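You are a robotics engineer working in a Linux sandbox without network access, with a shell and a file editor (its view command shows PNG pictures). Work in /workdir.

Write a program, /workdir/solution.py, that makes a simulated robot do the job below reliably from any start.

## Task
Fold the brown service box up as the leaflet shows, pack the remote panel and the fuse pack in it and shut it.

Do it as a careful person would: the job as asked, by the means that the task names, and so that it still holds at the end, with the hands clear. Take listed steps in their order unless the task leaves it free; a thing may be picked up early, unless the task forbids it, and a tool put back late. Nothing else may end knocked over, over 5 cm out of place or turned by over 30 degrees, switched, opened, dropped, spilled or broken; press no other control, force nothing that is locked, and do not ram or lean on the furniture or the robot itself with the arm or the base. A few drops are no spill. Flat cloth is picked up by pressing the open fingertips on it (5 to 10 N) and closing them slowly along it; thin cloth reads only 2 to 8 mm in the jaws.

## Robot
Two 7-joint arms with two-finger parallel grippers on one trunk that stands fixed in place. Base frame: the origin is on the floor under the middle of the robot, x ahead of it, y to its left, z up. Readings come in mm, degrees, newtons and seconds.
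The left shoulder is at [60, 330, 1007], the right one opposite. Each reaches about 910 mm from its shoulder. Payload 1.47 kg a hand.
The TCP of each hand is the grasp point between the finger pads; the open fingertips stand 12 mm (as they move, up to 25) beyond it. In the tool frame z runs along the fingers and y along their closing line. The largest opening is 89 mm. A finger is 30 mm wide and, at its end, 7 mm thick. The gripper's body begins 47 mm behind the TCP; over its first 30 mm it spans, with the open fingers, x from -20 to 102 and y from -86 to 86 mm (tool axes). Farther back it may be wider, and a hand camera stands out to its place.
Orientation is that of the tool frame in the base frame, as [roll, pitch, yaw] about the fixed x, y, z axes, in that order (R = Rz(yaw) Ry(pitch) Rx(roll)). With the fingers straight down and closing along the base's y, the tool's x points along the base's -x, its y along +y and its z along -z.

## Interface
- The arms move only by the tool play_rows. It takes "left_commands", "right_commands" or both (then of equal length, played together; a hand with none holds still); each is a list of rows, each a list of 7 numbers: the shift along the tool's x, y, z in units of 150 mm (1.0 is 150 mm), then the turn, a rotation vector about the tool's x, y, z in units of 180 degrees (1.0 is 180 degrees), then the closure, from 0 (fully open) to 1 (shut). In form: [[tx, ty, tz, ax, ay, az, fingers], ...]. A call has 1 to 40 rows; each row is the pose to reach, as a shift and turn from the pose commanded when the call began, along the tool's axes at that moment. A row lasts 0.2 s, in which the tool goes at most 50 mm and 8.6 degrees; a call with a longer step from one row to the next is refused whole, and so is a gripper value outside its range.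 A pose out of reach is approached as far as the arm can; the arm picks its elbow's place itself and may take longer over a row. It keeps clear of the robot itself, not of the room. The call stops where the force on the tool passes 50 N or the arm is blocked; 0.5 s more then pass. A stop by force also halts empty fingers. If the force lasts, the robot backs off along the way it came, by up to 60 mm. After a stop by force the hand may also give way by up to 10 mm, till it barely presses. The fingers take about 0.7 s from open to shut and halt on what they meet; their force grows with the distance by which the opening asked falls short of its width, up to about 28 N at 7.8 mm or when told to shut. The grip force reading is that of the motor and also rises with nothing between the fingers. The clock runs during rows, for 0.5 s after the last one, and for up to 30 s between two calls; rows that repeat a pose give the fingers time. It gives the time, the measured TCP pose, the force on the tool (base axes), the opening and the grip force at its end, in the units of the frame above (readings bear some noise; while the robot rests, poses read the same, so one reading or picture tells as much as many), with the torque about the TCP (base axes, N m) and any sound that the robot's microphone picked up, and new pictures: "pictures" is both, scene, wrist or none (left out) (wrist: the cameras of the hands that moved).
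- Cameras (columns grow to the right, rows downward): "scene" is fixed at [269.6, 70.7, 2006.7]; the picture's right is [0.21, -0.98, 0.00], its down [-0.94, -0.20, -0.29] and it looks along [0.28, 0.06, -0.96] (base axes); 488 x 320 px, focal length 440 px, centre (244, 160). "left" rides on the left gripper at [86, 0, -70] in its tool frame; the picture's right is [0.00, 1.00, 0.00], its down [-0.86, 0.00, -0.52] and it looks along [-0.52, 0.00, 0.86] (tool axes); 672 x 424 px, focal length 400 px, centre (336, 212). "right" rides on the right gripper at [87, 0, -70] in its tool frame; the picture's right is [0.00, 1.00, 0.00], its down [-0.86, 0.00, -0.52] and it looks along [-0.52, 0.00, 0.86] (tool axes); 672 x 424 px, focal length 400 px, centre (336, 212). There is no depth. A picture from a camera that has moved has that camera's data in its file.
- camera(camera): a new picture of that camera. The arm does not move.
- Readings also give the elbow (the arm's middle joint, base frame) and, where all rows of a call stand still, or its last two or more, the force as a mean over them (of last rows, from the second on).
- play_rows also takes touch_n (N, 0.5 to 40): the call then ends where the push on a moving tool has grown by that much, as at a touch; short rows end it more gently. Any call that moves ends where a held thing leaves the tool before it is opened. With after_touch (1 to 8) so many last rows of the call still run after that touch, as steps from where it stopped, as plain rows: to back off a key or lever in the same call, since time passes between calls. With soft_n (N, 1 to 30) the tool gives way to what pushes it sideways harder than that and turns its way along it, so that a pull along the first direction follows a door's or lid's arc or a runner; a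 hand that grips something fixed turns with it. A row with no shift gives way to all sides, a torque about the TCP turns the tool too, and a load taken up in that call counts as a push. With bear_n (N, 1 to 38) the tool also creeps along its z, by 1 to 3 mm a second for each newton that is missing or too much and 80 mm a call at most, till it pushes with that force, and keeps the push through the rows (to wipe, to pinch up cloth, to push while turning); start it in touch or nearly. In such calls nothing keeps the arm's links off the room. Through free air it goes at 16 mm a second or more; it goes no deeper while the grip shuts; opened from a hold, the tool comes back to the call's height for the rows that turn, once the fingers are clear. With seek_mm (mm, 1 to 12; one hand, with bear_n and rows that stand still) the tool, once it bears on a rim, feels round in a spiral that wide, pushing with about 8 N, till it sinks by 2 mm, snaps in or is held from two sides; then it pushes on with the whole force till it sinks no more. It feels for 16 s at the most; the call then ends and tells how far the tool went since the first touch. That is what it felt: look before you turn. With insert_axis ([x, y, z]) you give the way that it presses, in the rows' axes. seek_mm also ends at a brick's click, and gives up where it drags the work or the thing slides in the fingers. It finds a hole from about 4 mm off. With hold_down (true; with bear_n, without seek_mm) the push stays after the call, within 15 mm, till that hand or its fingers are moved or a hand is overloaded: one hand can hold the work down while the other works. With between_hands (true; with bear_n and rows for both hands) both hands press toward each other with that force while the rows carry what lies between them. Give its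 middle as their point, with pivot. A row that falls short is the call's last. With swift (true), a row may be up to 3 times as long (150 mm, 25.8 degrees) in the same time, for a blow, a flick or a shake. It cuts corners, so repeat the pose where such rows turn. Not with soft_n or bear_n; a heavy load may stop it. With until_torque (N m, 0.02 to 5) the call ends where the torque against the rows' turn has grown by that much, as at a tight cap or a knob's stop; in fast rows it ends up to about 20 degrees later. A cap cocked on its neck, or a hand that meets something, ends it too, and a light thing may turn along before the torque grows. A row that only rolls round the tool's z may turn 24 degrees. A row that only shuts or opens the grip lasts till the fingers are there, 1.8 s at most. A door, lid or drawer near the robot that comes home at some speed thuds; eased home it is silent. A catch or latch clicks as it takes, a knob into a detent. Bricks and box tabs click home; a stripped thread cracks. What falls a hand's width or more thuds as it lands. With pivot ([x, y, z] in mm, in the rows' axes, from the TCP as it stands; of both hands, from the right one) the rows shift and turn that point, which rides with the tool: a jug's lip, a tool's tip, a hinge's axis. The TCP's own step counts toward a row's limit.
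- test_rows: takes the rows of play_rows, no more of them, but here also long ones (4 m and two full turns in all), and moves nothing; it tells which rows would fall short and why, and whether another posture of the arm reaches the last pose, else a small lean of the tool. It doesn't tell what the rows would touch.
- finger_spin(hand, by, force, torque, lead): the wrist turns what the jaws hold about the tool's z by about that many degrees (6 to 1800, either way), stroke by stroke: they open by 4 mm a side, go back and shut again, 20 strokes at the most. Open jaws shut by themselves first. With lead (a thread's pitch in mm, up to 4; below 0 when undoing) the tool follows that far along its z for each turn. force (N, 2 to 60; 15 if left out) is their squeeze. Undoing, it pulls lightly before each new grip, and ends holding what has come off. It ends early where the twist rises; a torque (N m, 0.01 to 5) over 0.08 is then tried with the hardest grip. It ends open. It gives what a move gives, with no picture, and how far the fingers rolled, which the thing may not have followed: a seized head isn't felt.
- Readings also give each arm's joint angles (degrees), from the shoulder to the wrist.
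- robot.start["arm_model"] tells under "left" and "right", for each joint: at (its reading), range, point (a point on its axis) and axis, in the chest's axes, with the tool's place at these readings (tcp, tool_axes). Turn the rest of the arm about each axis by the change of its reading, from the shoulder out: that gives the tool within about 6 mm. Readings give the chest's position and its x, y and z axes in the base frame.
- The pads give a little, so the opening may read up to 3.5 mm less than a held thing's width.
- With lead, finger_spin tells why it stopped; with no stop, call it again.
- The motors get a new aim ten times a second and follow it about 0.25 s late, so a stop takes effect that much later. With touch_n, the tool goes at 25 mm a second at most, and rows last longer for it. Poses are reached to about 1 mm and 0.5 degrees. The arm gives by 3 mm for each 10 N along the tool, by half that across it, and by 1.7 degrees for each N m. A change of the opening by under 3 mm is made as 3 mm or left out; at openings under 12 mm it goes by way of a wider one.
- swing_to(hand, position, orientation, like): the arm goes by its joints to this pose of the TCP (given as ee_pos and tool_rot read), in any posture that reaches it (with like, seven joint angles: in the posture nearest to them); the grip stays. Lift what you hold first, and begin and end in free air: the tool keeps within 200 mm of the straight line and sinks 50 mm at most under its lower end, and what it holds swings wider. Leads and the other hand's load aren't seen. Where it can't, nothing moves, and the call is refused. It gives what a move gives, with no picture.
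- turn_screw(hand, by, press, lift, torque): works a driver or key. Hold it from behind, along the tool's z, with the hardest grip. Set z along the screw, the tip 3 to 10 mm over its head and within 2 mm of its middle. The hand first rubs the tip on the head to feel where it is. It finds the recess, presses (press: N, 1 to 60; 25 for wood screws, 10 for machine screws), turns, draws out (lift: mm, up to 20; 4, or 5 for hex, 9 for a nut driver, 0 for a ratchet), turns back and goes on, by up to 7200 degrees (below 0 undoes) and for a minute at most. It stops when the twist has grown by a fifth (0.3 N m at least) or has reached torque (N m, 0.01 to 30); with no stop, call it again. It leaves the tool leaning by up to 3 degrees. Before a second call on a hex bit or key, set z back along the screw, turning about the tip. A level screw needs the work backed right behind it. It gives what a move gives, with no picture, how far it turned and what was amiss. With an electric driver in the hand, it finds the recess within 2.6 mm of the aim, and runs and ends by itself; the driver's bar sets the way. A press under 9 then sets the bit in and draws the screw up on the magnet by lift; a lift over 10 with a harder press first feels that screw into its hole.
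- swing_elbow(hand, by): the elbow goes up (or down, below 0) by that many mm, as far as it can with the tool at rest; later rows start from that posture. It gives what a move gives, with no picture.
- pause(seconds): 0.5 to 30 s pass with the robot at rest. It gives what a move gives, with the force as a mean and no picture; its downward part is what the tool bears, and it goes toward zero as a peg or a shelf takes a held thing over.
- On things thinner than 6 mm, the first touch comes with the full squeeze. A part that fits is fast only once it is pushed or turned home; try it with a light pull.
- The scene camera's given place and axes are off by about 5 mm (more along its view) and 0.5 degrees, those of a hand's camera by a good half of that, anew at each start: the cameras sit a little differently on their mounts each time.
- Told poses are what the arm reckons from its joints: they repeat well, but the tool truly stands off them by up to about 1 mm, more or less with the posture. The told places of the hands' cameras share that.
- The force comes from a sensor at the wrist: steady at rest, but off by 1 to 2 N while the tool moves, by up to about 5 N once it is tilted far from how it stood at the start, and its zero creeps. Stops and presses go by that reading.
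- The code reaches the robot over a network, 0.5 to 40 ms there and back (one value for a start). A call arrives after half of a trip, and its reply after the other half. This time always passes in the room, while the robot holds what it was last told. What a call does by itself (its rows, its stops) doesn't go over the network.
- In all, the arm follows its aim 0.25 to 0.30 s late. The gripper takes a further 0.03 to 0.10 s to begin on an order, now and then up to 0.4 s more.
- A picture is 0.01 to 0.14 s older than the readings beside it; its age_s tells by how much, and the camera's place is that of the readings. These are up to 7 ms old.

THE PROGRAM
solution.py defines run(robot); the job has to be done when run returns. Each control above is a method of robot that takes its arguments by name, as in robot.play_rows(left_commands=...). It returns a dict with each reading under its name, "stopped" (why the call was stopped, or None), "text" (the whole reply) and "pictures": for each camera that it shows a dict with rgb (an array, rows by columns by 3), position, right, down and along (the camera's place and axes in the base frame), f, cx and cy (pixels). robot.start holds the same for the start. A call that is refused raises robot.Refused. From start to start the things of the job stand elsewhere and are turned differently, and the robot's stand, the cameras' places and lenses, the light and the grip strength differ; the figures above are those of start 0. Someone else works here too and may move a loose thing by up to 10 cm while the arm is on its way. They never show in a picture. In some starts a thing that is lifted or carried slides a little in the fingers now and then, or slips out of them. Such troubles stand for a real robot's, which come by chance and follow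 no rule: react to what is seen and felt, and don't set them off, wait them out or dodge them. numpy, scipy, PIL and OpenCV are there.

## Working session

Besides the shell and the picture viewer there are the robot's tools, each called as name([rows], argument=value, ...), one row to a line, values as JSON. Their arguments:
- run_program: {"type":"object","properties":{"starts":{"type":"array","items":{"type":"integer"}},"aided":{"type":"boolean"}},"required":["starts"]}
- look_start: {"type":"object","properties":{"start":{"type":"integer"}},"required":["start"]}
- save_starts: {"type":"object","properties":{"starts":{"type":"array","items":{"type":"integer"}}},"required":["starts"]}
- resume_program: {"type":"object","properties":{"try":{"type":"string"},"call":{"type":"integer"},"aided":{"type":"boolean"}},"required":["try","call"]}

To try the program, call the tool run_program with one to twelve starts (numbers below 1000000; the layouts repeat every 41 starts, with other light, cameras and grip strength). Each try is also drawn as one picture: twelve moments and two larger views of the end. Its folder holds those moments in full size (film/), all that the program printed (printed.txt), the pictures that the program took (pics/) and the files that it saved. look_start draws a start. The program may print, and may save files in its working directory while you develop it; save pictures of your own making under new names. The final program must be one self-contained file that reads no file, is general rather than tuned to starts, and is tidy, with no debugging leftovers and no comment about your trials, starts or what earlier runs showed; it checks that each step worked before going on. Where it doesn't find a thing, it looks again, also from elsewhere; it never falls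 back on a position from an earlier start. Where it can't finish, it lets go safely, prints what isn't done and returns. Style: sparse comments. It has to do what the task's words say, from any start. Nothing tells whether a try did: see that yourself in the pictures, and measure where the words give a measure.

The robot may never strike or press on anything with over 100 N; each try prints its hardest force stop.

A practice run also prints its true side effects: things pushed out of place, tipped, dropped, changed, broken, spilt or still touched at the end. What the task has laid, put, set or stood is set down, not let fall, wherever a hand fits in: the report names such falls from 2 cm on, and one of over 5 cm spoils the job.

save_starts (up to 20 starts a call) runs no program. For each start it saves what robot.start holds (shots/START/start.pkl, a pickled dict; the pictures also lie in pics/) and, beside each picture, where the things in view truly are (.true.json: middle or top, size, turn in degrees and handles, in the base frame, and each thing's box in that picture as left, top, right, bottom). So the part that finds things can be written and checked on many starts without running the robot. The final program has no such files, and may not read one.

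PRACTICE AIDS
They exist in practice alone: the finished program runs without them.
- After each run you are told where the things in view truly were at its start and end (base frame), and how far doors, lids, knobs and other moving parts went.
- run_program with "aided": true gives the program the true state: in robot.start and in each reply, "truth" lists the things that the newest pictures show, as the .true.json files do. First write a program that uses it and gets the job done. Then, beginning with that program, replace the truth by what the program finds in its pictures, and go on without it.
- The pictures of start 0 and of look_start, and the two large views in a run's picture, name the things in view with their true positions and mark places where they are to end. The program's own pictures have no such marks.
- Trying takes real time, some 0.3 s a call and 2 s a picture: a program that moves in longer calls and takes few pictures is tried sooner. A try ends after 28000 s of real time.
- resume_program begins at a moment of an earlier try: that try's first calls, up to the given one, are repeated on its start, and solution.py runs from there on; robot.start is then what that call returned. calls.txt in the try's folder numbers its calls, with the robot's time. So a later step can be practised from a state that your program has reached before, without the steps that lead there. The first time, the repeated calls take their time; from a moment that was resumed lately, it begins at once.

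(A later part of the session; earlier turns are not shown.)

```bash
cd /workdir && cat src/model.py src/job.py
```

```text
CARD = 2.8
BALANCE = np.array([0.0, 61.0, 0.0])
GYRATION = 135.0

Panel = namedtuple("Panel", "parent hinge outward outline")


def lay_out_blank():
    """The flat blank about the middle of its base: x away from the robot, y towards the lid."""

    def panel(parent, hinge, outward, outline):
        return Panel(parent, np.r_[hinge, CARD / 2], np.r_[outward, 0.0], np.array(outline, float))

    def both(*half):
        return [*half, *[(-x, y) for x, y in reversed(half)]]

    panels = {
        "base": panel(None, (0, 0), (1, 0), both((81.5, -81.5), (81.5, 81.5))),
        "front wall": panel("base", (0, -81.5), (0, -1), both((83, -81.5), (83, -130.6))),
        "wall top": panel("front wall", (0, -130.6), (0, -1), both((79, -130.6), (79, -137.5))),
        "inner wall": panel("wall top", (0, -137.5), (0, -1), both(
            (79, -137.5), (76, -183.5), (61, -183.5), (61, -186.5), (29, -186.5), (29, -183.5))),
        "back wall": panel("base", (0, 81.5), (0, 1), both((82, 81.5), (82, 130.5))),
        "lid": panel("back wall", (0, 130.5), (0, 1), both((77.5, 130.5), (77.5, 283.4))),
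        "flap": panel("lid", (0, 283.4), (0, 1), both((72, 283.4), (60, 323.5))),
    }
    for name, s in (("far", 1), ("near", -1)):
        flip = np.array([s, 1])
        panels[name + " side"] = panel("base", (81.5 * s, 0), (s, 0), flip * [
            (81.5, -78.3), (131, -78.3), (131, 78.3), (81.5, 78.3)])
        panels[name + " front ear"] = panel(name + " side", (81.5 * s, -78.3), (0, -1), flip * [
            (84.5, -78.3), (84.5, -137.5), (120, -137.5), (129, -117), (129, -78.3)])
        panels[name + " back ear"] = panel(name + " side", (81.5 * s, 78.3), (0, 1), flip * [
            (84.5, 78.3), (84.5, 133.5), (119.5, 133.5), (129, 113), (129, 78.3)])
        panels[name + " wing"] = panel("lid", (77 * s, 220), (s, 0), flip * [
            (77, 137), (86, 139), (95, 145), (103, 154), (111, 166), (118, 180), (118, 260), (77, 276)])
    return panels


PANELS = lay_out_blank()


class Box:
    """Where the box stands and how far each crease is folded, in degrees."""

    def __init__(self, frame, angles=None):
        self.frame = frame
        self.angles = {**dict.fromkeys(PANELS, 0.0), **(angles or {})}

    def folded(self, angles):
        return Box(self.frame, {**self.angles, **angles})

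    def placings(self):
        """For each panel the turn and shift that take it from the flat blank to its place in the box's frame."""
        placings = {None: (np.eye(3), np.zeros(3))}
        for name, panel in PANELS.items():
            R, shift = placings[panel.parent]
            step = turn(np.cross(DOWN, panel.outward) * np.radians(self.angles[name]))
            placings[name] = R @ step, shift + R @ (panel.hinge - step @ panel.hinge)
        return placings
OVERHANG_AT = 45.0

Shove = namedtuple("Shove", "spot push fingers frames")


class Bench:
    """What is known of the table, the box and the items, and the looks that keep it current."""

    def __init__(self, robot):
        self.arms = Arms(robot)
        self.mounts = {hand: np.zeros(6) for hand in HANDS}
        self.edge = None
        self.box = None
        self.items = {}

    @property
    def lid_hand(self):
        return "left" if self.box.frame.side > 0 else "right"

    @property
    def front_hand(self):
        return "right" if self.box.frame.side > 0 else "left"

    def own_end(self, hand):
        return 1 if hand == self.lid_hand else -1

    def views(self, poses):
        self.arms.move({hand: [pose, pose] for hand, pose in poses.items()})
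        for hand in poses:
            self.arms.straighten(hand)
        hands = {hand: self.arms.measured(hand) for hand in HANDS}
        return [View(hand, self.arms.picture(hand), hands, self.mounts[hand]) for hand in poses]

    def overhead(self, x, y, height=520.0, spin=0.0):
        return looking(np.array([x, y, TABLE + height]), (x, y, TABLE), spin)

    def rest(self, *hands):
        self.arms.move({hand: [self.overhead(520, 520 if hand == "left" else -520, 460)] for hand in hands})

    def survey(self):
        self.arms.move({hand: [self.arms.shifted(hand, UP * 60)] for hand in HANDS})
        for hand, y in zip(HANDS, (330, -230)):
            self.arms.swing(hand, self.overhead(520, y))
        views = []
        for x in (520, 450, 620):
            views += self.views({"left": self.overhead(x, 330), "right": self.overhead(x, -230)})
            self.edge = find_edge(views)
            if self.edge:
                break
        else:
            raise Failed("the table's edge was not found")
        self.box = search_box(views, Box(Frame((550, 250), 0)), range(0, 360, 5))
        frame = self.box.frame
        if abs(wrap(frame.yaw - self.edge.yaw)) > 90:
            self.box = Box(Frame(frame.origin, wrap(frame.yaw + 180), -1))

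    def locate(self, views, creases=()):
        """Updates the box from new views, searching the table if it has been moved. Tells whether it was found."""
        box, share = fit_box(views, self.box, creases)
        if share < 0.75:
            moved = search_box(views, self.box, self.box.frame.yaw + np.arange(-45, 46, 5))
            moved = search_box(views, moved, moved.frame.yaw + np.arange(-6, 7, 3))
            box, share = max((box, share), fit_box(views, moved, creases), key=lambda fit: fit[1])
        if share > 0.55:
            self.box = box
        return share > 0.55

    def look_down(self):
        for shift, height in ((0, 520), (120, 580), (-120, 580)):
            x, y, _ = self.box.frame.point(BALANCE)
            views = self.views({"left": self.overhead(max(x + 10, 460), y + shift, height)})
            if self.locate(views):
                return views
        raise Failed("the box was not found")

    def look(self, *unsure):
        """Looks at the box from both ends. The angles of the creases named are searched for afresh."""
        for shift in (0, 50, -50):
            frame, poses = self.box.frame, {}
            for hand, y, aim in ((self.front_hand, -170, -10), (self.lid_hand, 300, 130)):
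                spin = heading(frame.vector((0, aim - y, 0)))
                poses[hand] = looking(frame.point((shift, y, 380)), frame.point((0, aim, 0)), spin)
            views = self.views(poses)
            for name in unsure:
                self.box = search_angle(views, self.box, name)
            if self.locate(views, [name for name, angle in self.box.angles.items() if angle or name in unsure]):
                return views
        raise Failed("the box was not found in the shape expected")

    def calibrate(self):
        """Sees the flat blank with each wrist at three turns, which tells how the cameras sit on their mounts."""
        x, y, _ = self.box.frame.point(BALANCE)
        views = []
        for hand, side in zip(HANDS, (1, -1)):
            for spin in (60, -10, -90):
                place = np.array([min(x + 30, 520), y + 70 * side, TABLE + 400])
                views += self.views({hand: looking(place, (x, y, TABLE), spin * side)})
            self.rest(hand)
        self.box, _ = fit_box(views, self.box, calibrate=True)
        self.edge = find_edge(views) or self.edge


class Shifter:
    """Pushes the flat blank by its edges until it overhangs the table, so that fingers can get under it."""

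    def __init__(self, bench):
        self.bench, self.arms = bench, bench.arms

    def goal(self):
        frame, edge = self.bench.box.frame, self.bench.edge
        along = min(edge.local(frame.origin)[1], 20 if frame.side > 0 else 140)
        return Frame(edge.point((OVERHANG_AT, along, 0)), edge.yaw, frame.side)

    def errors(self):
        frame, goal = self.bench.box.frame, self.goal()
        depth, along, _ = goal.local(frame.point(BALANCE)) - BALANCE
        return depth, along, wrap(goal.yaw - frame.yaw)

    def options(self):
        """The pushes that would help, best first, then some that only get the blank out of a tight spot."""
        frame, goal = self.bench.box.frame, self.goal()
        depth, along, twist = self.errors()
        shares = np.linspace(0, 1, 7)

        def turning(edge, angle):
            x, y = (118, 235) if edge * angle * frame.side > 0 else (129, -98)
            centre = BALANCE - (0, GYRATION ** 2 / (y - BALANCE[1]), 0)
            return Shove((edge * x, y, 0), (-edge, 0, 0), 1, [frame.moved(0, t * angle, centre) for t in shares])

        def straight(shift, angle):
            return [frame.moved(t * shift, min(2 * t, 1) * angle, BALANCE) for t in shares]

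        def across(shift, angle, fingers):
            edge = -np.sign(shift @ frame.M[:, 0])
            return Shove((edge * 130, 57, 0), (-edge, -0.02, 0), fingers, straight(shift, angle))

        def lengthwise(shift, angle):
            end = -np.sign(shift @ frame.M[:, 1])
            return Shove((0, 323.5 if end > 0 else -186.5, 0), (0, -end, 0), 2, straight(shift, angle))

        if abs(twist) > 7:
            options = [turning(edge, np.clip(twist, -most, most)) for most in (30, 12) for edge in (1, -1)]
        elif depth > 70:
            options = [across(goal.vector((30 - depth, 0, 0)), twist, 2), across(frame.vector((-45, 0, 0)), 0, 1)]
        elif abs(along) > 30:
            options = [lengthwise(goal.vector((max(20 - depth, 0), -along, 0)), twist)]
        else:
            run_up = 6 * abs(twist) if abs(depth) < 4 * abs(twist) else 0
            options = [across(goal.vector((run_up - depth, 0, 0)), twist, 2)]
        return options + [lengthwise(frame.vector((0, -70 * frame.side, 0)), 0),
                          across(frame.vector((-35, 0, 0)), 0, 1), across(frame.vector((35, 0, 0)), 0, 1)]

    def poses(self, shove):
        """The hand's way, from a little short of the card. The pushing faces stand upright, or they would ride up."""
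        spot, push, first = np.array(shove.spot), unit(shove.push), shove.frames[0]
        outward = first.M.T @ self.arms.outward("left", first.point(spot))
        if shove.fingers == 2:
            gap, lean, camera = 76, 3, push if push @ outward > 0.5 else -push
            middle = spot - 14.7 * push + 0.6 * UP
        else:
            gap, lean, camera = JAW, -5, max(np.cross(push, UP), np.cross(push, DOWN), key=outward.dot)
            middle = spot + 44.3 * push + 4.4 * UP
        stations = [(first, 12)] + [(frame, 0) for frame in shove.frames]
        return [frame.tip(middle - push * back, DOWN - push * tan(lean), camera, gap) for frame, back in stations]

    def is_safe(self, shove, room):
        poses = self.poses(shove)
        hand = poses[0].p + np.vstack([block((-12, 12), (-68, 0, 68), (0,)), (62, 0, 0)]) @ poses[0].R.T
        corners = np.pad(np.vstack([panel.outline for panel in PANELS.values()]), ((0, 0), (0, 1)))
        gaps = [room(frame.point(corners)).min() for frame in shove.frames]
        depth = self.bench.edge.local(shove.frames[-1].point(BALANCE))[0]
        return (room(hand).min() > 12 and min(gaps) > min(gaps[0] - 3, 10) and depth > (65, 40)[shove.fingers - 1]
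                and all(self.arms.reaches("left", pose) for pose in poses))

    def shove(self, shove):
        first, *way = self.poses(shove)
        self.arms.go("left", lifted(first, 220), lifted(first, 32))
        touched = self.arms.go("left", lifted(first, 5), lifted(first, 2), first, lifted(first, -2), touch_n=4)
        height = (self.arms.measured("left").p - first.p)[2]
        if height < 1.8:
            rubbing = height - 1 if touched else -1.5
            self.arms.go("left", *[lifted(pose, rubbing) for pose in (first, *way)], speed=12)
            self.bench.box = Box(shove.frames[-1])
        back = -shove.frames[-1].vector(shove.push) * 5
        self.arms.go("left", self.arms.shifted("left", back + UP * 3), self.arms.shifted("left", back + UP * 220))

    def to_edge(self, tolerance):
        for _ in range(16):
            views = self.bench.look_down()
            depth, along, twist = self.errors()
            if abs(depth) < tolerance and abs(along) <= 30 and abs(twist) < tolerance / 3:
                return self.bench.rest("left")
            room = clearance(views, self.bench.edge, self.bench.box, ignore=24, assume_unseen=True)
            shove = next((option for option in self.options() if self.is_safe(option, room)), None)
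            if not shove:
                break
            self.shove(shove)
        raise Failed("the flat box could not be brought to the table's edge")


class Folder:
    """Folds the creases. Card springs back by about half, so each is bent well past its right angle."""

    FINGERTIP = np.vstack([block((-14, 14), (-7, 7), (-0.5,)), block((-7, 7), (-14, 14), (-9.5,))])

    def __init__(self, bench):
        self.bench, self.arms = bench, bench.arms

    def slant(self, hand, lean, tilt=0, camera=1):
        """Tool axes in the box's frame: the hand leans to its own end and tilts away from the robot."""
        end = self.bench.own_end(hand)
        return axes((-tan(tilt), -end * tan(lean), -1), (0, -end * camera, 0))

    def finger(self, hand, point, push=DOWN, lean=40, **slant):
        """The pose in which the shut fingertips touch a surface at a point, pushing along its normal."""
        R, push = self.slant(hand, lean, **slant), np.asarray(push, float)
        corners = self.FINGERTIP @ R.T
        weights = np.exp(corners @ push / 2)
        touch = weights @ corners / weights.sum()
        touch += push * ((corners - touch) @ push).max()
        return self.bench.box.frame.tip(point - touch, R[:, 2], R[:, 0])

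    def hold(self, hand, x, y, newtons=16, **slant):
        spot = self.finger(hand, (x, y, CARD + 1), **slant)
        self.arms.go(hand, lifted(spot, 100), lifted(spot, 20), lifted(spot, 8), spot)
        self.arms.press(hand, newtons)

    def let_go(self, *hands):
        self.arms.move({h: [self.arms.shifted(h, UP * z) for z in (8, 20, 90)] for h in hands})

    def expect(self, angles):
        self.bench.box = self.bench.box.folded(angles)
        self.bench.look(*angles)

    def side(self, name, s):
        hand, holder = self.bench.front_hand, self.bench.lid_hand
        R, gap = self.slant(hand, 45, 28 * s), 50

        def pad(out, up):
            middle = np.array([s * (81.5 + out), -38, up + 8]) - R[:, 1] * np.sign(R[0, 1]) * s * gap / 2
            return self.bench.box.frame.tip(middle, R[:, 2], R[:, 0], gap)

        if s > 0:
            rock = [self.finger(holder, (-115, 50, z)) for z in (70, 10, 3, -1, -5, -10)]
            self.arms.move({holder: rock, hand: [pad(68, 70), pad(68, 20), pad(68, 6)]})
            self.arms.go(hand, pad(40, 6), speed=10)
            self.arms.go(holder, *rock[::-1])
            self.hold(holder, 20, 35)
        else:
            self.hold(holder, -20, 35)
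            self.arms.go(hand, pad(68, 70), pad(68, 10), pad(68, -12), pad(44, -12))
        arc = [pad(40 * cos(a), 1.4 + 40 * sin(a)) for a in range(14, 135, 10)]
        self.arms.go(hand, *arc, arc[-1], speed=15)
        self.arms.go(hand, *arc[::-1][:6], pad(12, 100), speed=15)
        self.let_go(holder)
        self.expect({name + " side": 67})

    def ears(self, hand, holder, where):
        """The inner finger sweeps the ear round, then the jaws nip it against the side, which so stays up."""
        end, frame, R = self.bench.own_end(hand), self.bench.box.frame, self.slant(hand, 10)
        self.hold(holder, 0, -112 * end, 10)
        sweep = [(128, 116, 100, 60), (128, 116, 32, 60), (96, 116, 32, 60), (66, 110, 32, 60), (54, 80, 32, 60),
                 (56, 52, 32, 50), (62, 50, 32, 26), (66, 50, 32, 19), (66, 50, 32, 19)]
        leave = [(54, 60, 32, 56), (54, 84, 36, 60), (54, 90, 100, 60)]
        for s in (1, -1):
            for way, speed in ((sweep[:2], 35), (sweep[2:], 10), (leave, 15)):
                self.arms.go(hand, *[frame.tip((s * (x + gap / 2), end * y, z), R[:, 2], R[:, 0], gap)
                                     for x, y, z, gap in way], speed=speed)
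        self.let_go(holder)
        self.bench.box = self.bench.box.folded({f"{name} {where} ear": 82 for name in ("far", "near")})
        self.bench.look()

    def raise_front(self):
        hand, holder = self.bench.front_hand, self.bench.lid_hand
        self.hold(holder, -8, 44, 18, lean=18, camera=-1)
        under = [self.finger(hand, (-66, y, z), UP, 50) for y, z in ((-200, 90), (-200, 20), (-200, -4), (-176, -4))]
        arc = [self.finger(hand, (np.interp(a, [30, 75], [-66, -20]), -81.5 - 90 * cos(a), 90 * sin(a)),
                           (0, sin(a), cos(a)), 50) for a in range(15, 91, 15)]
        self.arms.go(hand, *under, speed=25)
        self.arms.go(hand, *arc, arc[-1], speed=15)
        self.arms.go(hand, *arc[:1:-1], under[0], speed=25)
        self.let_go(holder)
        self.expect({"front wall": 45})

    def roll_front(self):
        hand, holder, frame = self.bench.front_hand, self.bench.lid_hand, self.bench.box.frame

        def jaws(y, z, lean, gap=50):
            """The tip of the pad that is nearer to the lid stands at y, z."""
            middle = np.array([0, y - gap / 2 * cos(lean), z - gap / 2 * sin(lean)])
            return frame.tip(middle, (0, sin(lean), -cos(lean)), (1, 0, 0), gap)

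        on_ears = frame.tip((0, 83, 47), DOWN, (0, 1, 0), JAW)
        self.arms.go(holder, lifted(on_ears, 80), lifted(on_ears, 20))
        self.arms.go(holder, on_ears, speed=5)
        self.arms.press(holder, 12)
        rise = [jaws(-81.5 - 88 * cos(a) - 7 * sin(a), 88 * sin(a), 25) for a in range(40, 91, 10)]
        roll = [jaws(*place) for place in ((-72, 86, 20), (-56, 76, 14), (-48, 62, 10), (-47, 46, 6))]
        self.arms.go(hand, jaws(-200, 130, 25), jaws(-185, 60, 25))
        self.arms.go(hand, *rise, *roll, jaws(-50, 36, 3, 42), jaws(-54, 28, 0, 34), speed=10)
        self.arms.go(hand, jaws(-62, 24, 0, 30), jaws(-64, 20, 0, 22), jaws(-68, 16, 0, 20), speed=5)
        self.arms.go(hand, *[jaws(-78.2, 16, 0, 0)] * 4)
        self.arms.go(hand, *[jaws(-63, 16, 0, 30)] * 3, jaws(-63, 120, 0, 30), speed=20)
        self.let_go(holder)
        self.bench.box = self.bench.box.folded({"front wall": 90, "wall top": 90, "inner wall": 90,
                                                "far side": 88, "near side": 88})
        self.bench.look()


class Packer:
    """Carries the items with the right hand, low over the table."""

    def __init__(self, bench):
        self.bench, self.arms = bench, bench.arms

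    def scan(self, *items):
        """Looks over the table to the right of the box until it has seen the items."""
        bench, views = self.bench, []
        for depth, along in ((200, -230), (200, -480), (300, -60), (80, -60), (330, -350)):
            x, y, _ = bench.edge.point((depth, along, 0))
            views += bench.views({"right": bench.overhead(min(x, 760), y)})
            places = {item: find_item(views, item, bench.edge) for item in items}
            if all(places.values()) and len(views) > 1:
                bench.items.update(places)
                return views
        raise Failed("not found on the table: " + ", ".join(item.name for item in items if not places[item]))

    def grasp(self, item):
        """The least slanted grip across the item that the arm reaches."""
        frame = self.bench.items[item]
        outward = self.arms.outward("right", frame.origin)
        for skew, lean in product((0, 15, -15, 30, -30), (15, 28, 40)):
            ahead = level(frame.yaw + skew)
            ahead *= np.sign(ahead @ outward)
            gap = JAW if skew else item.size[1] + 26
            pose = Frame(frame.origin, 0).tip(UP * (5 + 12 * sin(lean)), DOWN + ahead * tan(lean), ahead, gap)
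            if self.arms.reaches("right", pose):
                return pose
        raise Failed(f"the {item.name} is out of reach")

    def holds(self, item):
        return abs(self.arms.width("right") - item.size[1] - 2) < 8

    def pick(self, item):
        for _ in range(6):
            before, grip = self.bench.items[item], self.grasp(item)
            back = level(heading(grip.R[:, 0])) * -50
            hover = Pose(grip.p + back + UP * 120, grip.R, JAW)
            now = find_item(self.bench.views({"right": hover}), item, self.bench.edge)
            if not now:
                self.scan(item)
                continue
            self.bench.items[item] = now
            if np.linalg.norm(now.origin - before.origin) > 25:
                continue
            grip = self.grasp(item)
            self.arms.go("right", lifted(grip, 70), lifted(grip, 26))
            if not self.arms.go("right", grip, touch_n=5):
                shut = grip._replace(gap=item.size[1] - 7)
                self.arms.go("right", *[shut] * 4, lifted(shut, 12), speed=10)
                if self.holds(item):
                    return shut
            self.arms.go("right", self.arms.shifted("right", 0, grip.gap), lifted(grip, 90))
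        raise Failed(f"the {item.name} could not be picked up")

    def carried(self, item, grip, point, spin):
        """The tool pose that holds the item's underside at a point with the camera at a heading."""
        R = turn(UP * np.radians(spin - heading(grip.R[:, 0])))
        return Pose(point + R @ (grip.p - self.bench.items[item].origin), R @ grip.R, grip.gap)

    def set_down(self, item, pose):
        self.arms.go("right", lifted(pose, -4), touch_n=4)
        ajar = self.arms.shifted("right", UP, self.arms.width("right") + 11)
        self.arms.go("right", *[ajar] * 4, lifted(ajar, 30), lifted(ajar, 130))

    def parking(self, item, views, limit):
        bench = self.bench
        room = clearance(views, bench.edge, bench.box)
        spots = [bench.edge.point((depth, along, 0)) for depth in range(90, 260, 20)
                 for along in np.arange(limit - 20, limit - 300, -20)]
        spots = [p for p in spots if room(p)[0] > 85 and np.linalg.norm(p - self.arms.chain["right"].shoulder) < 720]
        if not spots:
            raise Failed(f"there is no room to put the {item.name} aside")
        return min(spots, key=lambda p: np.linalg.norm(p - bench.items[item].origin))

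    def make_room(self, place):
        """Puts aside the items that lie where the box is to be folded."""
        bench = self.bench
        limit = min(bench.edge.local(place.point([(0, -187, 0), (0, 324, 0)]))[:, 1]) - 130
        for _ in range(8):
            views = self.scan(*ITEMS)
            along = {item: bench.edge.local(frame.origin)[1] for item, frame in bench.items.items()}
            item = min((item for item in ITEMS if along[item] > limit), key=along.get, default=None)
            if not item:
                return bench.rest("right")
            spot = self.parking(item, views, limit)
            grip = self.pick(item)
            down = self.carried(item, grip, spot, heading(self.arms.outward("right", spot)))
            self.arms.go("right", lifted(grip, 32), lifted(down, 32), lifted(down, 8), speed=25)
            if self.holds(item):
                self.set_down(item, down)
        raise Failed("the items could not be put aside")


def plan_steps(bench):
    shifter, folder, packer = Shifter(bench), Folder(bench), Packer(bench)
    return [
        ("find the box", bench.survey),
        ("make room", lambda: packer.make_room(shifter.goal())),
        ("bring the box to the edge", lambda: shifter.to_edge(9)),
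        ("measure the cameras", bench.calibrate),
        ("square the box to the edge", lambda: shifter.to_edge(6)),
        ("raise the far side", lambda: folder.side("far", 1)),
        ("raise the near side", lambda: folder.side("near", -1)),
        ("fold the front ears", lambda: folder.ears(bench.front_hand, bench.lid_hand, "front")),
        ("fold the back ears", lambda: folder.ears(bench.lid_hand, bench.front_hand, "back")),
        ("raise the front wall", folder.raise_front),
        ("roll the front wall over the ears", folder.roll_front),
    ]


def run(robot):
    steps = plan_steps(Bench(robot))
    for _, step in steps:
        step()
```

```bash
cd /workdir && cat src/see.py src/dev.py
```

```text
Item = namedtuple("Item", "name size")
ITEMS = (Item("remote panel", (96.0, 50.0, 22.0)), Item("fuse pack", (80.0, 46.0, 24.0)))


def disc(radius):
    return cv2.getStructuringElement(cv2.MORPH_ELLIPSE, (2 * radius + 1, 2 * radius + 1))


def grown(mask, radius):
    return cv2.dilate(mask.astype(np.uint8), disc(radius)) > 0


def opened(mask, radius):
    return cv2.morphologyEx(mask.astype(np.uint8), cv2.MORPH_OPEN, disc(radius)) > 0


def sample(image, pixels):
    pixels = np.clip(pixels, -9, 9999).astype(np.float32)
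    return cv2.remap(image.astype(np.float32), pixels[..., 0], pixels[..., 1], cv2.INTER_LINEAR)


def painted(shape, polygons):
    mask = np.zeros(shape, np.uint8)
    for polygon in polygons:
        cv2.fillPoly(mask, [np.round(np.clip(polygon, -9999, 9999) * 8).astype(np.int32)], 1, shift=3)
    return mask > 0


def block(x, y, z):
    return np.array([(a, b, c) for a in x for b in y for c in z], float)


def hand_blocks(pose):
    """Boxes round the fingers, their links, the body, the camera and the wrist."""
    half, tip = pose.gap / 2, tip_length(pose.gap)
    blocks = [block((-19, 19), (s * (half - 4), s * (half + 18)), (tip - 45, tip + 4)) for s in (1, -1)]
    blocks += [block((-22, 22), (s * (half - 4), s * (half + 45)), (tip - 60, tip - 35)) for s in (1, -1)]
    blocks += [block((-40, 40), (-60 - half, 60 + half), (-150, -25)), block((30, 115), (-32, 32), (-130, -50)),
               block((-65, 65), (-65, 65), (-300, -90))]
    return [pose.p + corners @ pose.R.T for corners in blocks]


class View:
    """A hand camera's picture. Its mount holds the shift and turn by which the camera sits off its told place."""

    def __init__(self, hand, picture, poses, mount):
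        self.hand, self.mount = hand, mount
        self.told_place = np.array(picture["position"], float)
        self.told_axes = np.array([picture["right"], picture["down"], picture["along"]], float).T
        self.focal, self.centre = picture["f"], np.array([picture["cx"], picture["cy"]]) - 0.5
        self.rgb = cv2.GaussianBlur(picture["rgb"].astype(np.float32), (0, 0), 0.8)
        self.shape = self.rgb.shape[:2]
        self.light = self.rgb.max(axis=2)
        self.red, self.blue = (np.log((self.rgb[..., c] + 6) / (self.rgb[..., 1] + 6)) for c in (0, 2))
        blocks = [b for h, pose in poses.items() for b in hand_blocks(pose)[:4 if h == hand else None]]
        hulls = [cv2.convexHull(self.project(b).astype(np.float32))[:, 0] for b in blocks
                 if ((b - self.told_place) @ self.told_axes[:, 2]).max() > 20]
        self.seen = ~painted(self.shape, hulls)
        self.card = (self.red > -0.07) & (self.blue < -0.1) & (self.blue > -0.45) & (self.light > 45) & self.seen
        self.table = (self.red < -0.2) & (self.light > 55) & self.seen

    def project(self, points):
        q = ((points - self.told_place) @ self.told_axes - self.mount[:3]) @ turn(np.radians(self.mount[3:]))
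        return self.centre + self.focal * q[..., :2] / np.maximum(q[..., 2:], 10)

    def place(self):
        return self.told_place + self.told_axes @ self.mount[:3]

    def ground(self, pixels, z=TABLE):
        rays = np.concatenate([(pixels - self.centre) / self.focal, np.ones_like(pixels[..., :1])], axis=-1)
        rays = rays @ (self.told_axes @ turn(np.radians(self.mount[3:]))).T
        return self.place() + rays * (z - self.place()[2]) / np.minimum(rays[..., 2:], -0.05)

    def faces(self, box):
        """The corners of each panel's face that is turned towards the camera."""
        eye, placings, faces = box.frame.local(self.place()), box.placings(), []
        for name, panel in PANELS.items():
            R, shift = placings[name]
            corners = np.c_[panel.outline, np.full(len(panel.outline), CARD / 2)] @ R.T + shift
            faces.append(corners + R[:, 2] * CARD / 2 * np.tanh((eye - corners[0]) @ R[:, 2] / 10))
        pixels = self.project(box.frame.point(np.vstack(faces)))
        return np.split(pixels, np.cumsum([len(face) for face in faces])[:-1])

    def outline(self, box):
        return painted(self.shape, self.faces(box))


class Plan:
    """A grid on the table top."""

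    def __init__(self, cell):
        self.cell, self.corner = cell, np.array([150.0, -800.0])
        x, y = np.meshgrid(np.arange(150, 1050, cell), np.arange(-800, 900, cell))
        self.points = np.dstack([x, y, np.full(x.shape, TABLE)])

    def of(self, view, mask):
        return sample(mask, view.project(self.points)) > 0.5

    def at(self, values, points):
        return sample(values, (np.reshape(points, (1, -1, 3))[..., :2] - self.corner) / self.cell)[0]


def find_edge(views):
    """The table's front edge, as a frame whose x leads into the table."""
    plan, points = Plan(2), []
    for view in views:
        top = opened(plan.of(view, view.table), 4)
        floor = plan.of(view, view.seen & ~grown(view.card, 3) & ~view.table)
        for row, first in enumerate(top.argmax(axis=1)):
            if first > 12 and floor[row, first - 12:first - 1].all():
                points.append(plan.points[row, first, :2])
    points = np.reshape(points, (-1, 2))
    best = np.zeros(len(points), bool)
    for yaw in np.arange(-25, 25, 0.25):
        depth = points @ level(yaw)[:2]
        near = np.abs(depth - depth[::5, None]) < 4
        best = max([best, *near], key=np.sum)
    if best.sum() < 40 or np.ptp(points[best, 1]) < 200:
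        return None
    slope, x = np.polyfit(points[best, 1], points[best, 0], 1)
    rim = 5.0
    return Frame((x - rim, 0), -np.degrees(np.arctan(slope)))


def clearance(views, edge, box, ignore=0, assume_unseen=False):
    """A function that tells how far points on the table are from anything but the box and lines up to a width."""
    plan = Plan(4)
    free = ~np.any([plan.of(view, view.seen) for view in views], axis=0) & assume_unseen
    free |= edge.local(plan.points)[..., 0] < 16
    for view in views:
        free |= plan.of(view, view.table | grown(view.outline(box), 3))
    blocked = opened(~free, ignore // 8) if ignore else ~free
    distance = np.minimum(cv2.distanceTransform((~blocked).astype(np.uint8), cv2.DIST_L2, 5), 999) * plan.cell
    return lambda points: plan.at(distance, points)


def search_box(views, box, yaws):
    """The place anywhere on the table where the box's outline best matches the card in the pictures."""
    plan, reach, best = Plan(6), 75, (-np.inf, box.frame)
    votes = [plan.of(v, v.card) * 2.0 - plan.of(v, v.seen) for v in views]
    for yaw in yaws:
        turned, score = Box(Frame(box.frame.origin, yaw, box.frame.side), box.angles), 0
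        for view, vote in zip(views, votes):
            shadows = [(view.ground(face) - box.frame.origin)[:, :2] / plan.cell + reach for face in view.faces(turned)]
            shadow = painted((2 * reach + 1,) * 2, shadows)
            kernel = 1.5 * shadow - 0.5 * grown(shadow, 2)
            score = score + cv2.filter2D(vote.astype(np.float32), -1, kernel, borderType=cv2.BORDER_CONSTANT)
        if score.max() > best[0]:
            best = score.max(), Frame(plan.points.reshape(-1, 3)[score.argmax()], yaw, box.frame.side)
    return Box(best[1], box.angles)


def search_angle(views, box, name):
    def misfit(angle):
        trial = box.folded({name: angle})
        wrong = sum(np.count_nonzero((v.outline(trial) ^ v.card) & v.seen) for v in views)
        return wrong + 2 * abs(angle - box.angles[name])

    return box.folded({name: min(range(0, 140, 8), key=misfit)})


class Border:
    """Points on the box's outline in one view, and where the card's border lies beside each of them."""

    def __init__(self, view, box, reach):
        self.view = view
        faces = view.faces(box)
        starts = np.cumsum([0] + [len(face) for face in faces])
        corners, rows = np.vstack(faces), []
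        for start, face in zip(starts, faces):
            for i in range(len(face)):
                j = (i + 1) % len(face)
                length = np.linalg.norm(face[j] - face[i])
                rows += [(start + i, start + j, t / length) for t in np.arange(4, length - 3, 5)]
        first, second, share = np.reshape(rows, (-1, 3)).T
        self.first, self.second, self.share = first.astype(int), second.astype(int), share[:, None]
        points = self.points(box)
        normals = (corners[self.second] - corners[self.first])[:, ::-1] * (1, -1)
        normals /= np.linalg.norm(normals, axis=1, keepdims=True)

        def across(image, steps):
            return sample(image, points[:, None] + np.asarray(steps)[..., None] * normals[:, None])

        covered = painted(view.shape, faces)
        normals[across(covered, [3])[:, 0] > 0.5] *= -1
        usable = (across(covered, [3, 6, 9]).max(axis=1) < 0.5) & (across(covered, [-3, -5]).min(axis=1) > 0.5)
        steps = np.arange(-reach - 3, reach + 4)
        card = across(view.card, steps)
        ends = sum(card[:, k:k + 2 * reach + 2] * (1 if k < 3 else -1) for k in range(6)) > 2.2
        nearest = np.where(ends, np.abs(steps[2:-3] + 0.5), np.inf).argmin(axis=1)
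        fine = steps[2:-3][nearest, None] + 0.5 + np.linspace(-3.5, 3.5, 15)
        colours = across(view.rgb, fine)
        contrast = colours[:, 0] - colours[:, -1]
        inside = np.einsum("nsc,nc->ns", colours - colours[:, -1:], contrast) / ((contrast ** 2).sum(1)[:, None] + 1)
        offset = fine[:, 0] - 0.25 + 0.5 * np.clip(3 * inside - 1, 0, 1).sum(axis=1)
        self.visible = usable & (across(view.seen, [-4, 0, 4]).min(axis=1) > 0.5)
        self.found = self.visible & ends.any(axis=1) & (across(view.seen, fine).min(axis=1) > 0.5)
        self.normals, self.targets = normals, points + offset[:, None] * normals

    def points(self, box):
        corners = np.vstack(self.view.faces(box))
        return corners[self.first] * (1 - self.share) + corners[self.second] * self.share

    def errors(self, box):
        return ((self.points(box) - self.targets) * self.normals).sum(axis=1)[self.found]


def fit_box(views, box, creases=(), calibrate=False):
    """Fits the box's outline to the pictures. Gives the box and the share of its outline that was found."""
    mounts = list({v.hand: v.mount for v in views}.values()) if calibrate else []
    guess = np.r_[box.frame.origin[:2], box.frame.yaw, [box.angles[c] for c in creases], np.zeros(6 * len(mounts))]
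    spread = np.r_[50, 50, 20, [8] * len(creases), [1, 1, 1, 0.15, 0.15, 0.15] * len(mounts)]
    values = np.concatenate([guess[:3 + len(creases)], *mounts])

    def build(values):
        for mount, row in zip(mounts, values[3 + len(creases):].reshape(-1, 6)):
            mount[:] = row
        return Box(Frame(values[:2], values[2], box.frame.side), {**box.angles, **dict(zip(creases, values[3:]))})

    def errors(values):
        trial = build(values)
        return np.concatenate([border.errors(trial) for border in borders])

    for reach in (24, 16, 10, 6, 4, 3):
        borders = [Border(view, build(values), reach) for view in views]
        error = errors(values)
        slopes = np.column_stack([(errors(values + step) - error) / 0.05 for step in 0.05 * np.eye(len(values))])
        change = np.zeros(len(values))
        for _ in range(5):
            weighted = slopes.T / (1 + ((error + slopes @ change) * 4 / reach) ** 2)
            change = np.linalg.solve(weighted @ slopes + np.diag(spread ** -2.0),
                                     (guess - values) / spread ** 2 - weighted @ error)
        values = values + change
    matched = np.count_nonzero(np.abs(errors(values)) < 2.5)
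    return build(values), matched / max(sum(border.visible.sum() for border in borders), 80)


def item_masks(view, item):
    """The pixels that have the item's colour, and those among them that tell it from other things."""
    red, light = (np.median(c[view.table]) if view.table.any() else 0 for c in (view.red, view.light))
    foreign = ((view.red > red + 0.17) | (view.light < 0.45 * light)) & view.seen
    if item.name == "fuse pack":
        yellow = foreign & (view.blue < -0.45) & (view.red < 0.45) & (view.light > 50)
        return grown(opened(yellow, 1), 3) & ~view.card & foreign | yellow, yellow
    button = foreign & (view.red > 0.5) & (view.blue > -0.3)
    dark = (view.blue > -0.1) & (view.light < 0.9 * light)
    seam = int(np.clip(11 * view.focal / (view.place()[2] - TABLE), 6, 20))
    return (button | dark) & foreign & grown(opened(foreign & ~opened(view.card, 2), seam), seam // 3), button


def find_item(views, item, edge):
    """The item's frame, x along its length, from the outline of a block of its size and colour."""
    length, width, height = item.size
    corners = block((-length / 2, length / 2), (-width / 2, width / 2), (0, height))
    directions = np.array([level(a)[:2] for a in range(0, 360, 10)]).T
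    found = []
    for view in views:
        mask, mark = item_masks(view, item)
        grid = np.dstack(np.meshgrid(np.arange(view.shape[1]), np.arange(view.shape[0]))).astype(np.float32)
        mask &= edge.local(view.ground(grid))[..., 0] > 3
        count, labels = cv2.connectedComponents(mask.astype(np.uint8))
        hidden = grown(np.pad(~view.seen[1:-1, 1:-1], 1, constant_values=True), 2)
        for label in np.flatnonzero(np.bincount(labels[mark], minlength=count)[1:] > 15) + 1:
            blob = labels == label
            if blob.sum() < 300 or (blob & hidden).any():
                continue
            hull = cv2.convexHull(grid[blob])[:, 0]
            extent = (hull @ directions).max(axis=0)
            footprint = view.ground(hull, TABLE + height / 2)[:, :2].astype(np.float32)
            centre, _, yaw = cv2.minAreaRect(footprint)

            def errors(values):
                return (view.project(Frame(values, values[2]).point(corners)) @ directions).max(axis=0) - extent

            fit = min((least_squares(errors, [*centre, yaw + extra], loss="soft_l1") for extra in (0, 90)),
                      key=lambda fit: fit.cost)
            frame = Frame(fit.x, fit.x[2])
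            scale = np.linalg.norm(frame.origin - view.place()) / view.focal
            if np.abs(fit.fun).mean() * scale < 4.5:
                found.append(((np.abs(fit.fun).mean() + 1) * scale, frame))
    return min(found, key=lambda pair: pair[0])[1] if found else None


import json, pickle, traceback, sys
LOG = open("log.txt", "w")
def log(*a):
    print(*a, file=LOG); LOG.flush()
def r0(v, n=0): return " ".join(f"{x:.{n}f}" for x in np.ravel(v))
SHORT = {"front wall": "fw", "wall top": "wt", "inner wall": "iw", "back wall": "bw", "lid": "lid", "flap": "flap", "far side": "Fs", "near side": "Ns",
         "far front ear": "Ffe", "near front ear": "Nfe", "far back ear": "Fbe", "near back ear": "Nbe", "far wing": "Fw", "near wing": "Nw"}
class Spy:
    def __init__(s, robot):
        s.r = robot; s.n = STATE["n"] if STATE else 0; s.start = dict(robot.start); s.bench = None; s.truth = {}; s.shown = {}
        if STATE: s.start.update(arm_model=STATE["arm_model"], **{"chest position": STATE["chest"]})
        s.note(s.start)
    def note(s, rep):
        for t in rep.get("truth") or []: s.truth[t["name"].replace("brown service box ", "")] = t
    def angles(s):
        side = s.bench.box.frame.side if s.bench.box else 1
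        out = {}
        for k, t in s.truth.items():
            if "now" in t:
                k = k.replace("right", "far" if side > 0 else "near").replace("left", "near" if side > 0 else "far").replace("lid ", "")
                if k in SHORT: out[k] = t["now"]
        return out
    def __getattr__(s, name):
        def call(**kw):
            rep = getattr(s.r, name)(**kw); s.n += 1; s.note(rep)
            if name == "camera": return rep
            f = sys._getframe(1)
            while f.f_code.co_name in ("move", "go", "press", "swing"): f = f.f_back
            line = f"{s.n} {f.f_code.co_name}"
            for h in HANDS:
                if h + "_commands" in kw or kw.get("hand") == h:
                    R = Rotation.from_euler("xyz", rep[h + "_tool_rot"], degrees=True).as_matrix(); w = rep[h + "_grip_width"]
                    p = np.array(rep[h + "_ee_pos"]) + R[:, 2] * tip_length(w)
                    line += f" {h[0]}({r0(s.bench.box.frame.local(p) if s.bench.box else p)}) g{w:.0f}"
                    if np.linalg.norm(rep[h + "_force"]) > 2.5: line += f" F({r0(rep[h + '_force'])})"
                    q = rep[h + "_joint angles"]
                    if abs(q[2]) > 50 or abs(q[4]) > 120 or abs(q[6]) > 155: line += f" q({r0(q)})"
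            for k, v in s.angles().items():
                if abs(v - s.shown.get(k, 0)) > 1.5: line += f" {SHORT[k]}={v:.0f}"; s.shown[k] = v
            b = s.truth.get("brown service box")
            if b and abs(b["tilt"] - s.shown.get("tilt", 0)) >= 2: line += f" tilt={b['tilt']}"; s.shown["tilt"] = b["tilt"]
            extra = [l for l in rep["text"].split("\n") if not any(l.startswith(k) for k in ("time_s", "left_", "right_", "chest", "truth", "left joints", "right joints")) and l.strip()]
            extra = " | ".join(extra)
            if f.f_code.co_name != "views" or "q(" in line or "short" in extra or rep["stopped"]: log(line, extra[:170])
            return rep
        return call
def fr(f): return f and [f.origin.tolist(), float(f.yaw), f.side]
def dump(spy, b):
    return dict(n=spy.n, arm_model=spy.start["arm_model"], chest=spy.start["chest position"], edge=fr(b.edge), box=b.box and [fr(b.box.frame), {k: float(v) for k, v in b.box.angles.items()}],
                items={k.name: fr(v) for k, v in b.items.items()}, mounts={h: m.tolist() for h, m in b.mounts.items()})
def run(robot):
    spy = Spy(robot); b = spy.bench = Bench(spy); spy.Refused = robot.Refused
    if STATE:
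        b.edge = Frame(*STATE["edge"]); b.box = Box(Frame(*STATE["box"][0]), STATE["box"][1])
        b.items = {i: Frame(*STATE["items"][i.name]) for i in ITEMS if i.name in STATE["items"]}
        for h in HANDS: b.mounts[h][:] = STATE["mounts"][h]
    views0, locate0, looks = b.views, b.locate, []
    def views(poses):
        out = views0(poses)
        for i, v in enumerate(out): v.n = spy.n - len(out) + i + 1
        looks.append(dict(n=[(v.hand, v.n) for v in out], hands={h: tuple(b.arms.measured(h)) for h in HANDS}, state=dump(spy, b), truth=dict(spy.truth), angles=spy.angles()))
        return out
    def locate(vs, creases=()):
        ok = locate0(vs, creases); t = spy.truth.get("brown service box"); f = b.box.frame
        line = f"  LOOK {vs[0].n} {ok} q={fit_box(vs, b.box, creases)[1]:.2f} at {r0(f.origin[:2], 1)} {wrap(f.yaw):.1f}"
        if t: line += f" err {r0((f.origin - t['centre'])[:2], 1)} {wrap(f.yaw - t['yaw'], 180):.1f}"
        log(line, " ".join(f"{SHORT[c]}={b.box.angles[c]:.0f}" + (f"/{spy.angles().get(c, -99):.0f}" if t else "") for c in creases))
        return ok
    b.views, b.locate = views, locate
    move0 = b.arms.move
    def move(ways, **k):
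        f = sys._getframe(1)
        while f.f_code.co_name in ("move", "go"): f = f.f_back
        every, cams = SNAP.get(f.f_code.co_name, (0, ""))
        if not every or "touch_n" in k or "bear_n" in k: return move0(ways, **k)
        for i in range(0, max(map(len, ways.values())), every):
            r = move0({h: w[i:i + every] or w[-1:] for h, w in ways.items()}, **k); n = spy.n
            for c in cams.split(): cv2.imwrite(f"s{n}{c[0]}.jpg", b.arms.picture(c)["rgb"][:, :, ::-1])
            if r: return r
    b.arms.move = move
    try:
        for i, (name, step) in list(enumerate(plan_steps(b)))[FIRST:LAST + 1]:
            json.dump(dump(spy, b), open(f"state{i}.json", "w"), default=lambda a: a.tolist()); log(f"== {i} {name} (call {spy.n})")
            step()
        json.dump(dump(spy, b), open(f"state{i + 1}.json", "w"), default=lambda a: a.tolist()); log(f"== {i + 1} END (call {spy.n})")
    except Exception as e:
        log(traceback.format_exc()[-500:]); print("FAILED", name, e)
    pickle.dump(looks, open("looks.pkl", "wb"))
```

```bash
cd /workdir && cat tools/build.py tools/dry.py tools/lg tools/snaps tools/show.py tools/L.py tools/last; ls runs; ls runs/022_start22
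```

```text
import sys,json,glob,os
# build.py final | dev LAST | dev LAST RUNPREFIX FIRST
src="\n\n".join(open(f'/workdir/src/{f}.py').read() for f in('core','model','see','job'))
if sys.argv[1]!='final':
    state,first=None,0
    if len(sys.argv)>3:
        d=glob.glob(f'/workdir/runs/{sys.argv[3]}*')[0]; first=int(sys.argv[4]); state=json.load(open(f'{d}/state{first}.json')); print('resume',d.split('/')[-1],state['n'])
    src+=open('/workdir/src/dev.py').read()+f"\nSTATE={state!r}\nFIRST={first}\nSNAP={os.environ.get('SNAP','dict()')}\nLAST={sys.argv[2]}\n"
open('/workdir/solution.py','w').write(src); compile(src,'s','exec')
import sys
for _f in ('core','model','see','job'): exec(compile(open(f'/workdir/src/{_f}.py').read(),f'/workdir/src/{_f}.py','exec'))
import pickle,collections
from scipy.spatial import cKDTree
def cloud(p):
    h,t=p.gap/2,tip_length(p.gap); g=lambda x,y,z:block(*[np.linspace(a,b,max(2,int(abs(b-a)/14))) for a,b in(x,y,z)])
    c=[g((-13,13),(s*h,s*(h+7)),(t-41,t-.5)) for s in(1,-1)]+[g((-14,14),(s*h,s*(h+48)),(t-72,t-55)) for s in(1,-1)]+[g((-20,38),(-60,60),(-150,-47)),g((64,102),(-21,21),(-100,-59)),g((-60,40),(-35,35),(-140,-100))]
    return p.p+np.vstack(c)@p.R.T
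class Fake:
    class Refused(Exception): pass
    def __init__(s):
        s.start=pickle.load(open('/workdir/shots/0/start.pkl','rb')); s.r=dict(s.start,stopped=None,text='click'); s.n=0; s.w=collections.defaultdict(lambda:[0,999,999]); s.t=0
        s.p={h:Pose(np.array(s.r[h+'_ee_pos']),Rotation.from_euler('xyz',s.r[h+'_tool_rot'],degrees=True).as_matrix(),89) for h in HANDS}
    def out(s):
        for h,p in s.p.items(): s.r.update({h+'_ee_pos':p.p,h+'_tool_rot':Rotation.from_matrix(p.R).as_euler('xyz',degrees=True),h+'_grip_width':p.gap})
        s.n+=1; return dict(s.r)
    def swing_to(s,hand,position,orientation,like): s.p[hand]=Pose(np.array(position),Rotation.from_euler('xyz',orientation,degrees=True).as_matrix(),s.p[hand].gap); return s.out()
    def pause(s,seconds): return s.out()
    def play_rows(s,**k):
        p0=dict(s.p); rows={h:k[h+'_commands'] for h in HANDS if h+'_commands' in k}
        for i in range(len(list(rows.values())[0])):
            w=s.w[s.step]; s.t+=.2
            for h in rows:
                r=np.array(rows[h][i]); q=Pose(p0[h].p+p0[h].R@r[:3]*150,p0[h].R@turn(r[3:6]*np.pi),89*(1-r[6]))
                assert np.linalg.norm(q.p-s.p[h].p)<=50 and np.degrees(np.linalg.norm(rotvec(q.R.T@s.p[h].R)))<=8.6,'step'
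                s.p[h]=q; w[0]=max(w[0],np.linalg.norm(q.p-WRIST*q.R[:,2]-b.arms.chain[h].shoulder))
            c=[cloud(p) for p in s.p.values()]; d=cKDTree(c[0]).query(c[1])[0].min(); d<min(15,w[1]) and EX>400 and print('close',s.step,round(d),[np.round(b.box.frame.local(p.p)).tolist() for p in s.p.values()]); w[1]=min(w[1],d); c=np.vstack(c); c=c[c[:,0]>EX]
            if len(c): w[2]=min(w[2],c[:,2].min()-740)
        return s.out()
for EX,yaw in ((490,4),(325,183)):
    f=Fake(); b=Bench(f); W={ITEMS[0]:Frame((EX+100,-100),20),ITEMS[1]:Frame((EX+230,-150),-40)}
    b.views=lambda poses,b=b:(b.arms.move({h:[p] for h,p in poses.items()}),[None]*len(poses))[1]
    find_edge=lambda v:Frame((EX,0),0); search_box=lambda *a:Box(Frame((EX+120,300),yaw)); fit_box=lambda v,box,*a,**k:(box,1); search_angle=lambda v,box,*a:box
    find_item=lambda v,i,*a:W[i]; clearance=lambda *a,**k:(lambda p:np.full(len(np.reshape(p,(-1,3))),99.))
    if 'S0' not in dir(): S0,D0=Shifter.shove,Packer.set_down
    def sh(s,x): S0(s,x); b.box=Box(x.frames[-1],b.box.angles)
    def sd(s,i,p): r=D0(s,i,p); W[i]=Frame(p.p+p.R[:,2]*23,heading(p.R[:,0])); return r
    Shifter.shove,Packer.set_down,Packer.holds=sh,sd,lambda s,i:True
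    try: exec(open('/workdir/tools/dry_extra.py').read())
    except FileNotFoundError: pass
    for i,(name,step) in enumerate(plan_steps(b)): f.step=i; step()
    print(EX,f.n,'calls',round(f.t),'s  step:reach/hands/table',' '.join(f'{k}:{w[0]:.0f}/{w[1]:.0f}/{w[2]:.0f}' for k,w in f.w.items()))
#!/bin/bash
# lg [n-th newest]: short log
sed -E 's/ q\([^)]*\)//g' $(/workdir/tools/last $1)/log.txt | grep -vE "^[0-9]+ (views|straighten|rest|let_go|hold|shove|survey)( [lr]\([^)]*\) g[0-9]+( F\([^)]*\))?)+ *$" | cut -c1-190
#!/bin/bash
# snaps cols scale names...
d=$(/workdir/tools/last); c=$1; s=$2; shift 2; python3 /workdir/tools/mont.py /tmp/m.png $c $s $(for n in "$@"; do echo $d/s$n.jpg; done)
exec(open('/workdir/tools/L.py').read())
# show.py RUN scale raw|fit look-numbers
L=looks(sys.argv[1]); ims=[]
for n in sys.argv[4:]:
    l=L[int(n.split('.')[0])]; b=l['box']
    if sys.argv[3]=='fit': b=fit_box(l['views'],b,[k for k,a in b.angles.items() if a])[0]
    ims+=[overlay(v,b if sys.argv[3]!='raw' else None) for i,v in enumerate(l['views']) if '.' not in n or int(n[-1])==i]
sheet(ims,min(len(ims),3 if len(ims)%3==0 else 2),float(sys.argv[2]))
import pickle,json,glob,time,sys,os
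for _f in ('core','model','see'): exec(compile(open(f'/workdir/src/{_f}.py').read(),_f,'exec'))
np.set_printoptions(precision=1,suppress=True,linewidth=200)
def overlay(view,box=None,items=()):
    im=np.clip(view.rgb,0,255).astype('u1')[:,:,::-1].copy()
    im[~view.seen]=im[~view.seen]//2+np.array([40,0,40],'u1')
    if box:
        for f in view.faces(box): cv2.polylines(im,[np.round(np.clip(f,-9999,9999)*8).astype('i4')],True,(0,0,255),1,cv2.LINE_AA,3)
    for it,fr in items:
        l,w,h=it.size; c=np.array([(-l/2,-w/2,h),(l/2,-w/2,h),(l/2,w/2,h),(-l/2,w/2,h)])
        cv2.polylines(im,[np.round(view.project(fr.point(c))*8).astype('i4')],True,(0,255,0),1,cv2.LINE_AA,3)
    return im
def sheet(ims,cols,scale,out='/tmp/m.png'):
    ims=list(ims)+[ims[0]*0]*(-len(ims)%cols)
    M=np.vstack([np.hstack(ims[i:i+cols]) for i in range(0,len(ims),cols)])
    cv2.imwrite(out,cv2.resize(M,None,fx=scale,fy=scale,interpolation=cv2.INTER_AREA))
def looks(prefix):
    d=glob.glob(f'/workdir/runs/{prefix}*')[0]; out=[]; files=sorted(f for f in glob.glob(d+'/pics/*.png') if not f.split('/')[-1].startswith('000'))
    L=pickle.load(open(d+'/looks.pkl','rb')); files=files[len(files)-sum(len(l['n']) for l in L):]
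    for l in L:
        st=l['state']; l['views']=[]
        for h,n in l['n']:
            f=files.pop(0); c=json.load(open(f[:-4]+'.json')); c['rgb']=cv2.imread(f)[:,:,::-1]
            l['views'].append(View(h,c,{k:Pose(*v) for k,v in l['hands'].items()},np.array(st['mounts'][h])))
        l['box']=st['box'] and Box(Frame(*st['box'][0]),st['box'][1]); l['edge']=st['edge'] and Frame(*st['edge']); out.append(l)
    return {l['n'][0][1]:l for l in out}
#!/bin/bash
ls -d /workdir/runs/* | sort | tail -${1:-1} | head -1
004_start0
005_start0
006_start38
007_start38
008_start36
009_start0
010_start36
011_start36
012_start36
013_start0
014_start0
014_start10
014_start2
014_start35
015_start2
015_start34
015_start9
016_start22
017_start22
018_start22
019_start22
020_start22
021_start22
022_start22
calls.txt
film
film.png
log.txt
looks.pkl
pics
printed.txt
solution.py
state10.json
state11.json
state5.json
state6.json
state7.json
state8.json
state9.json
```

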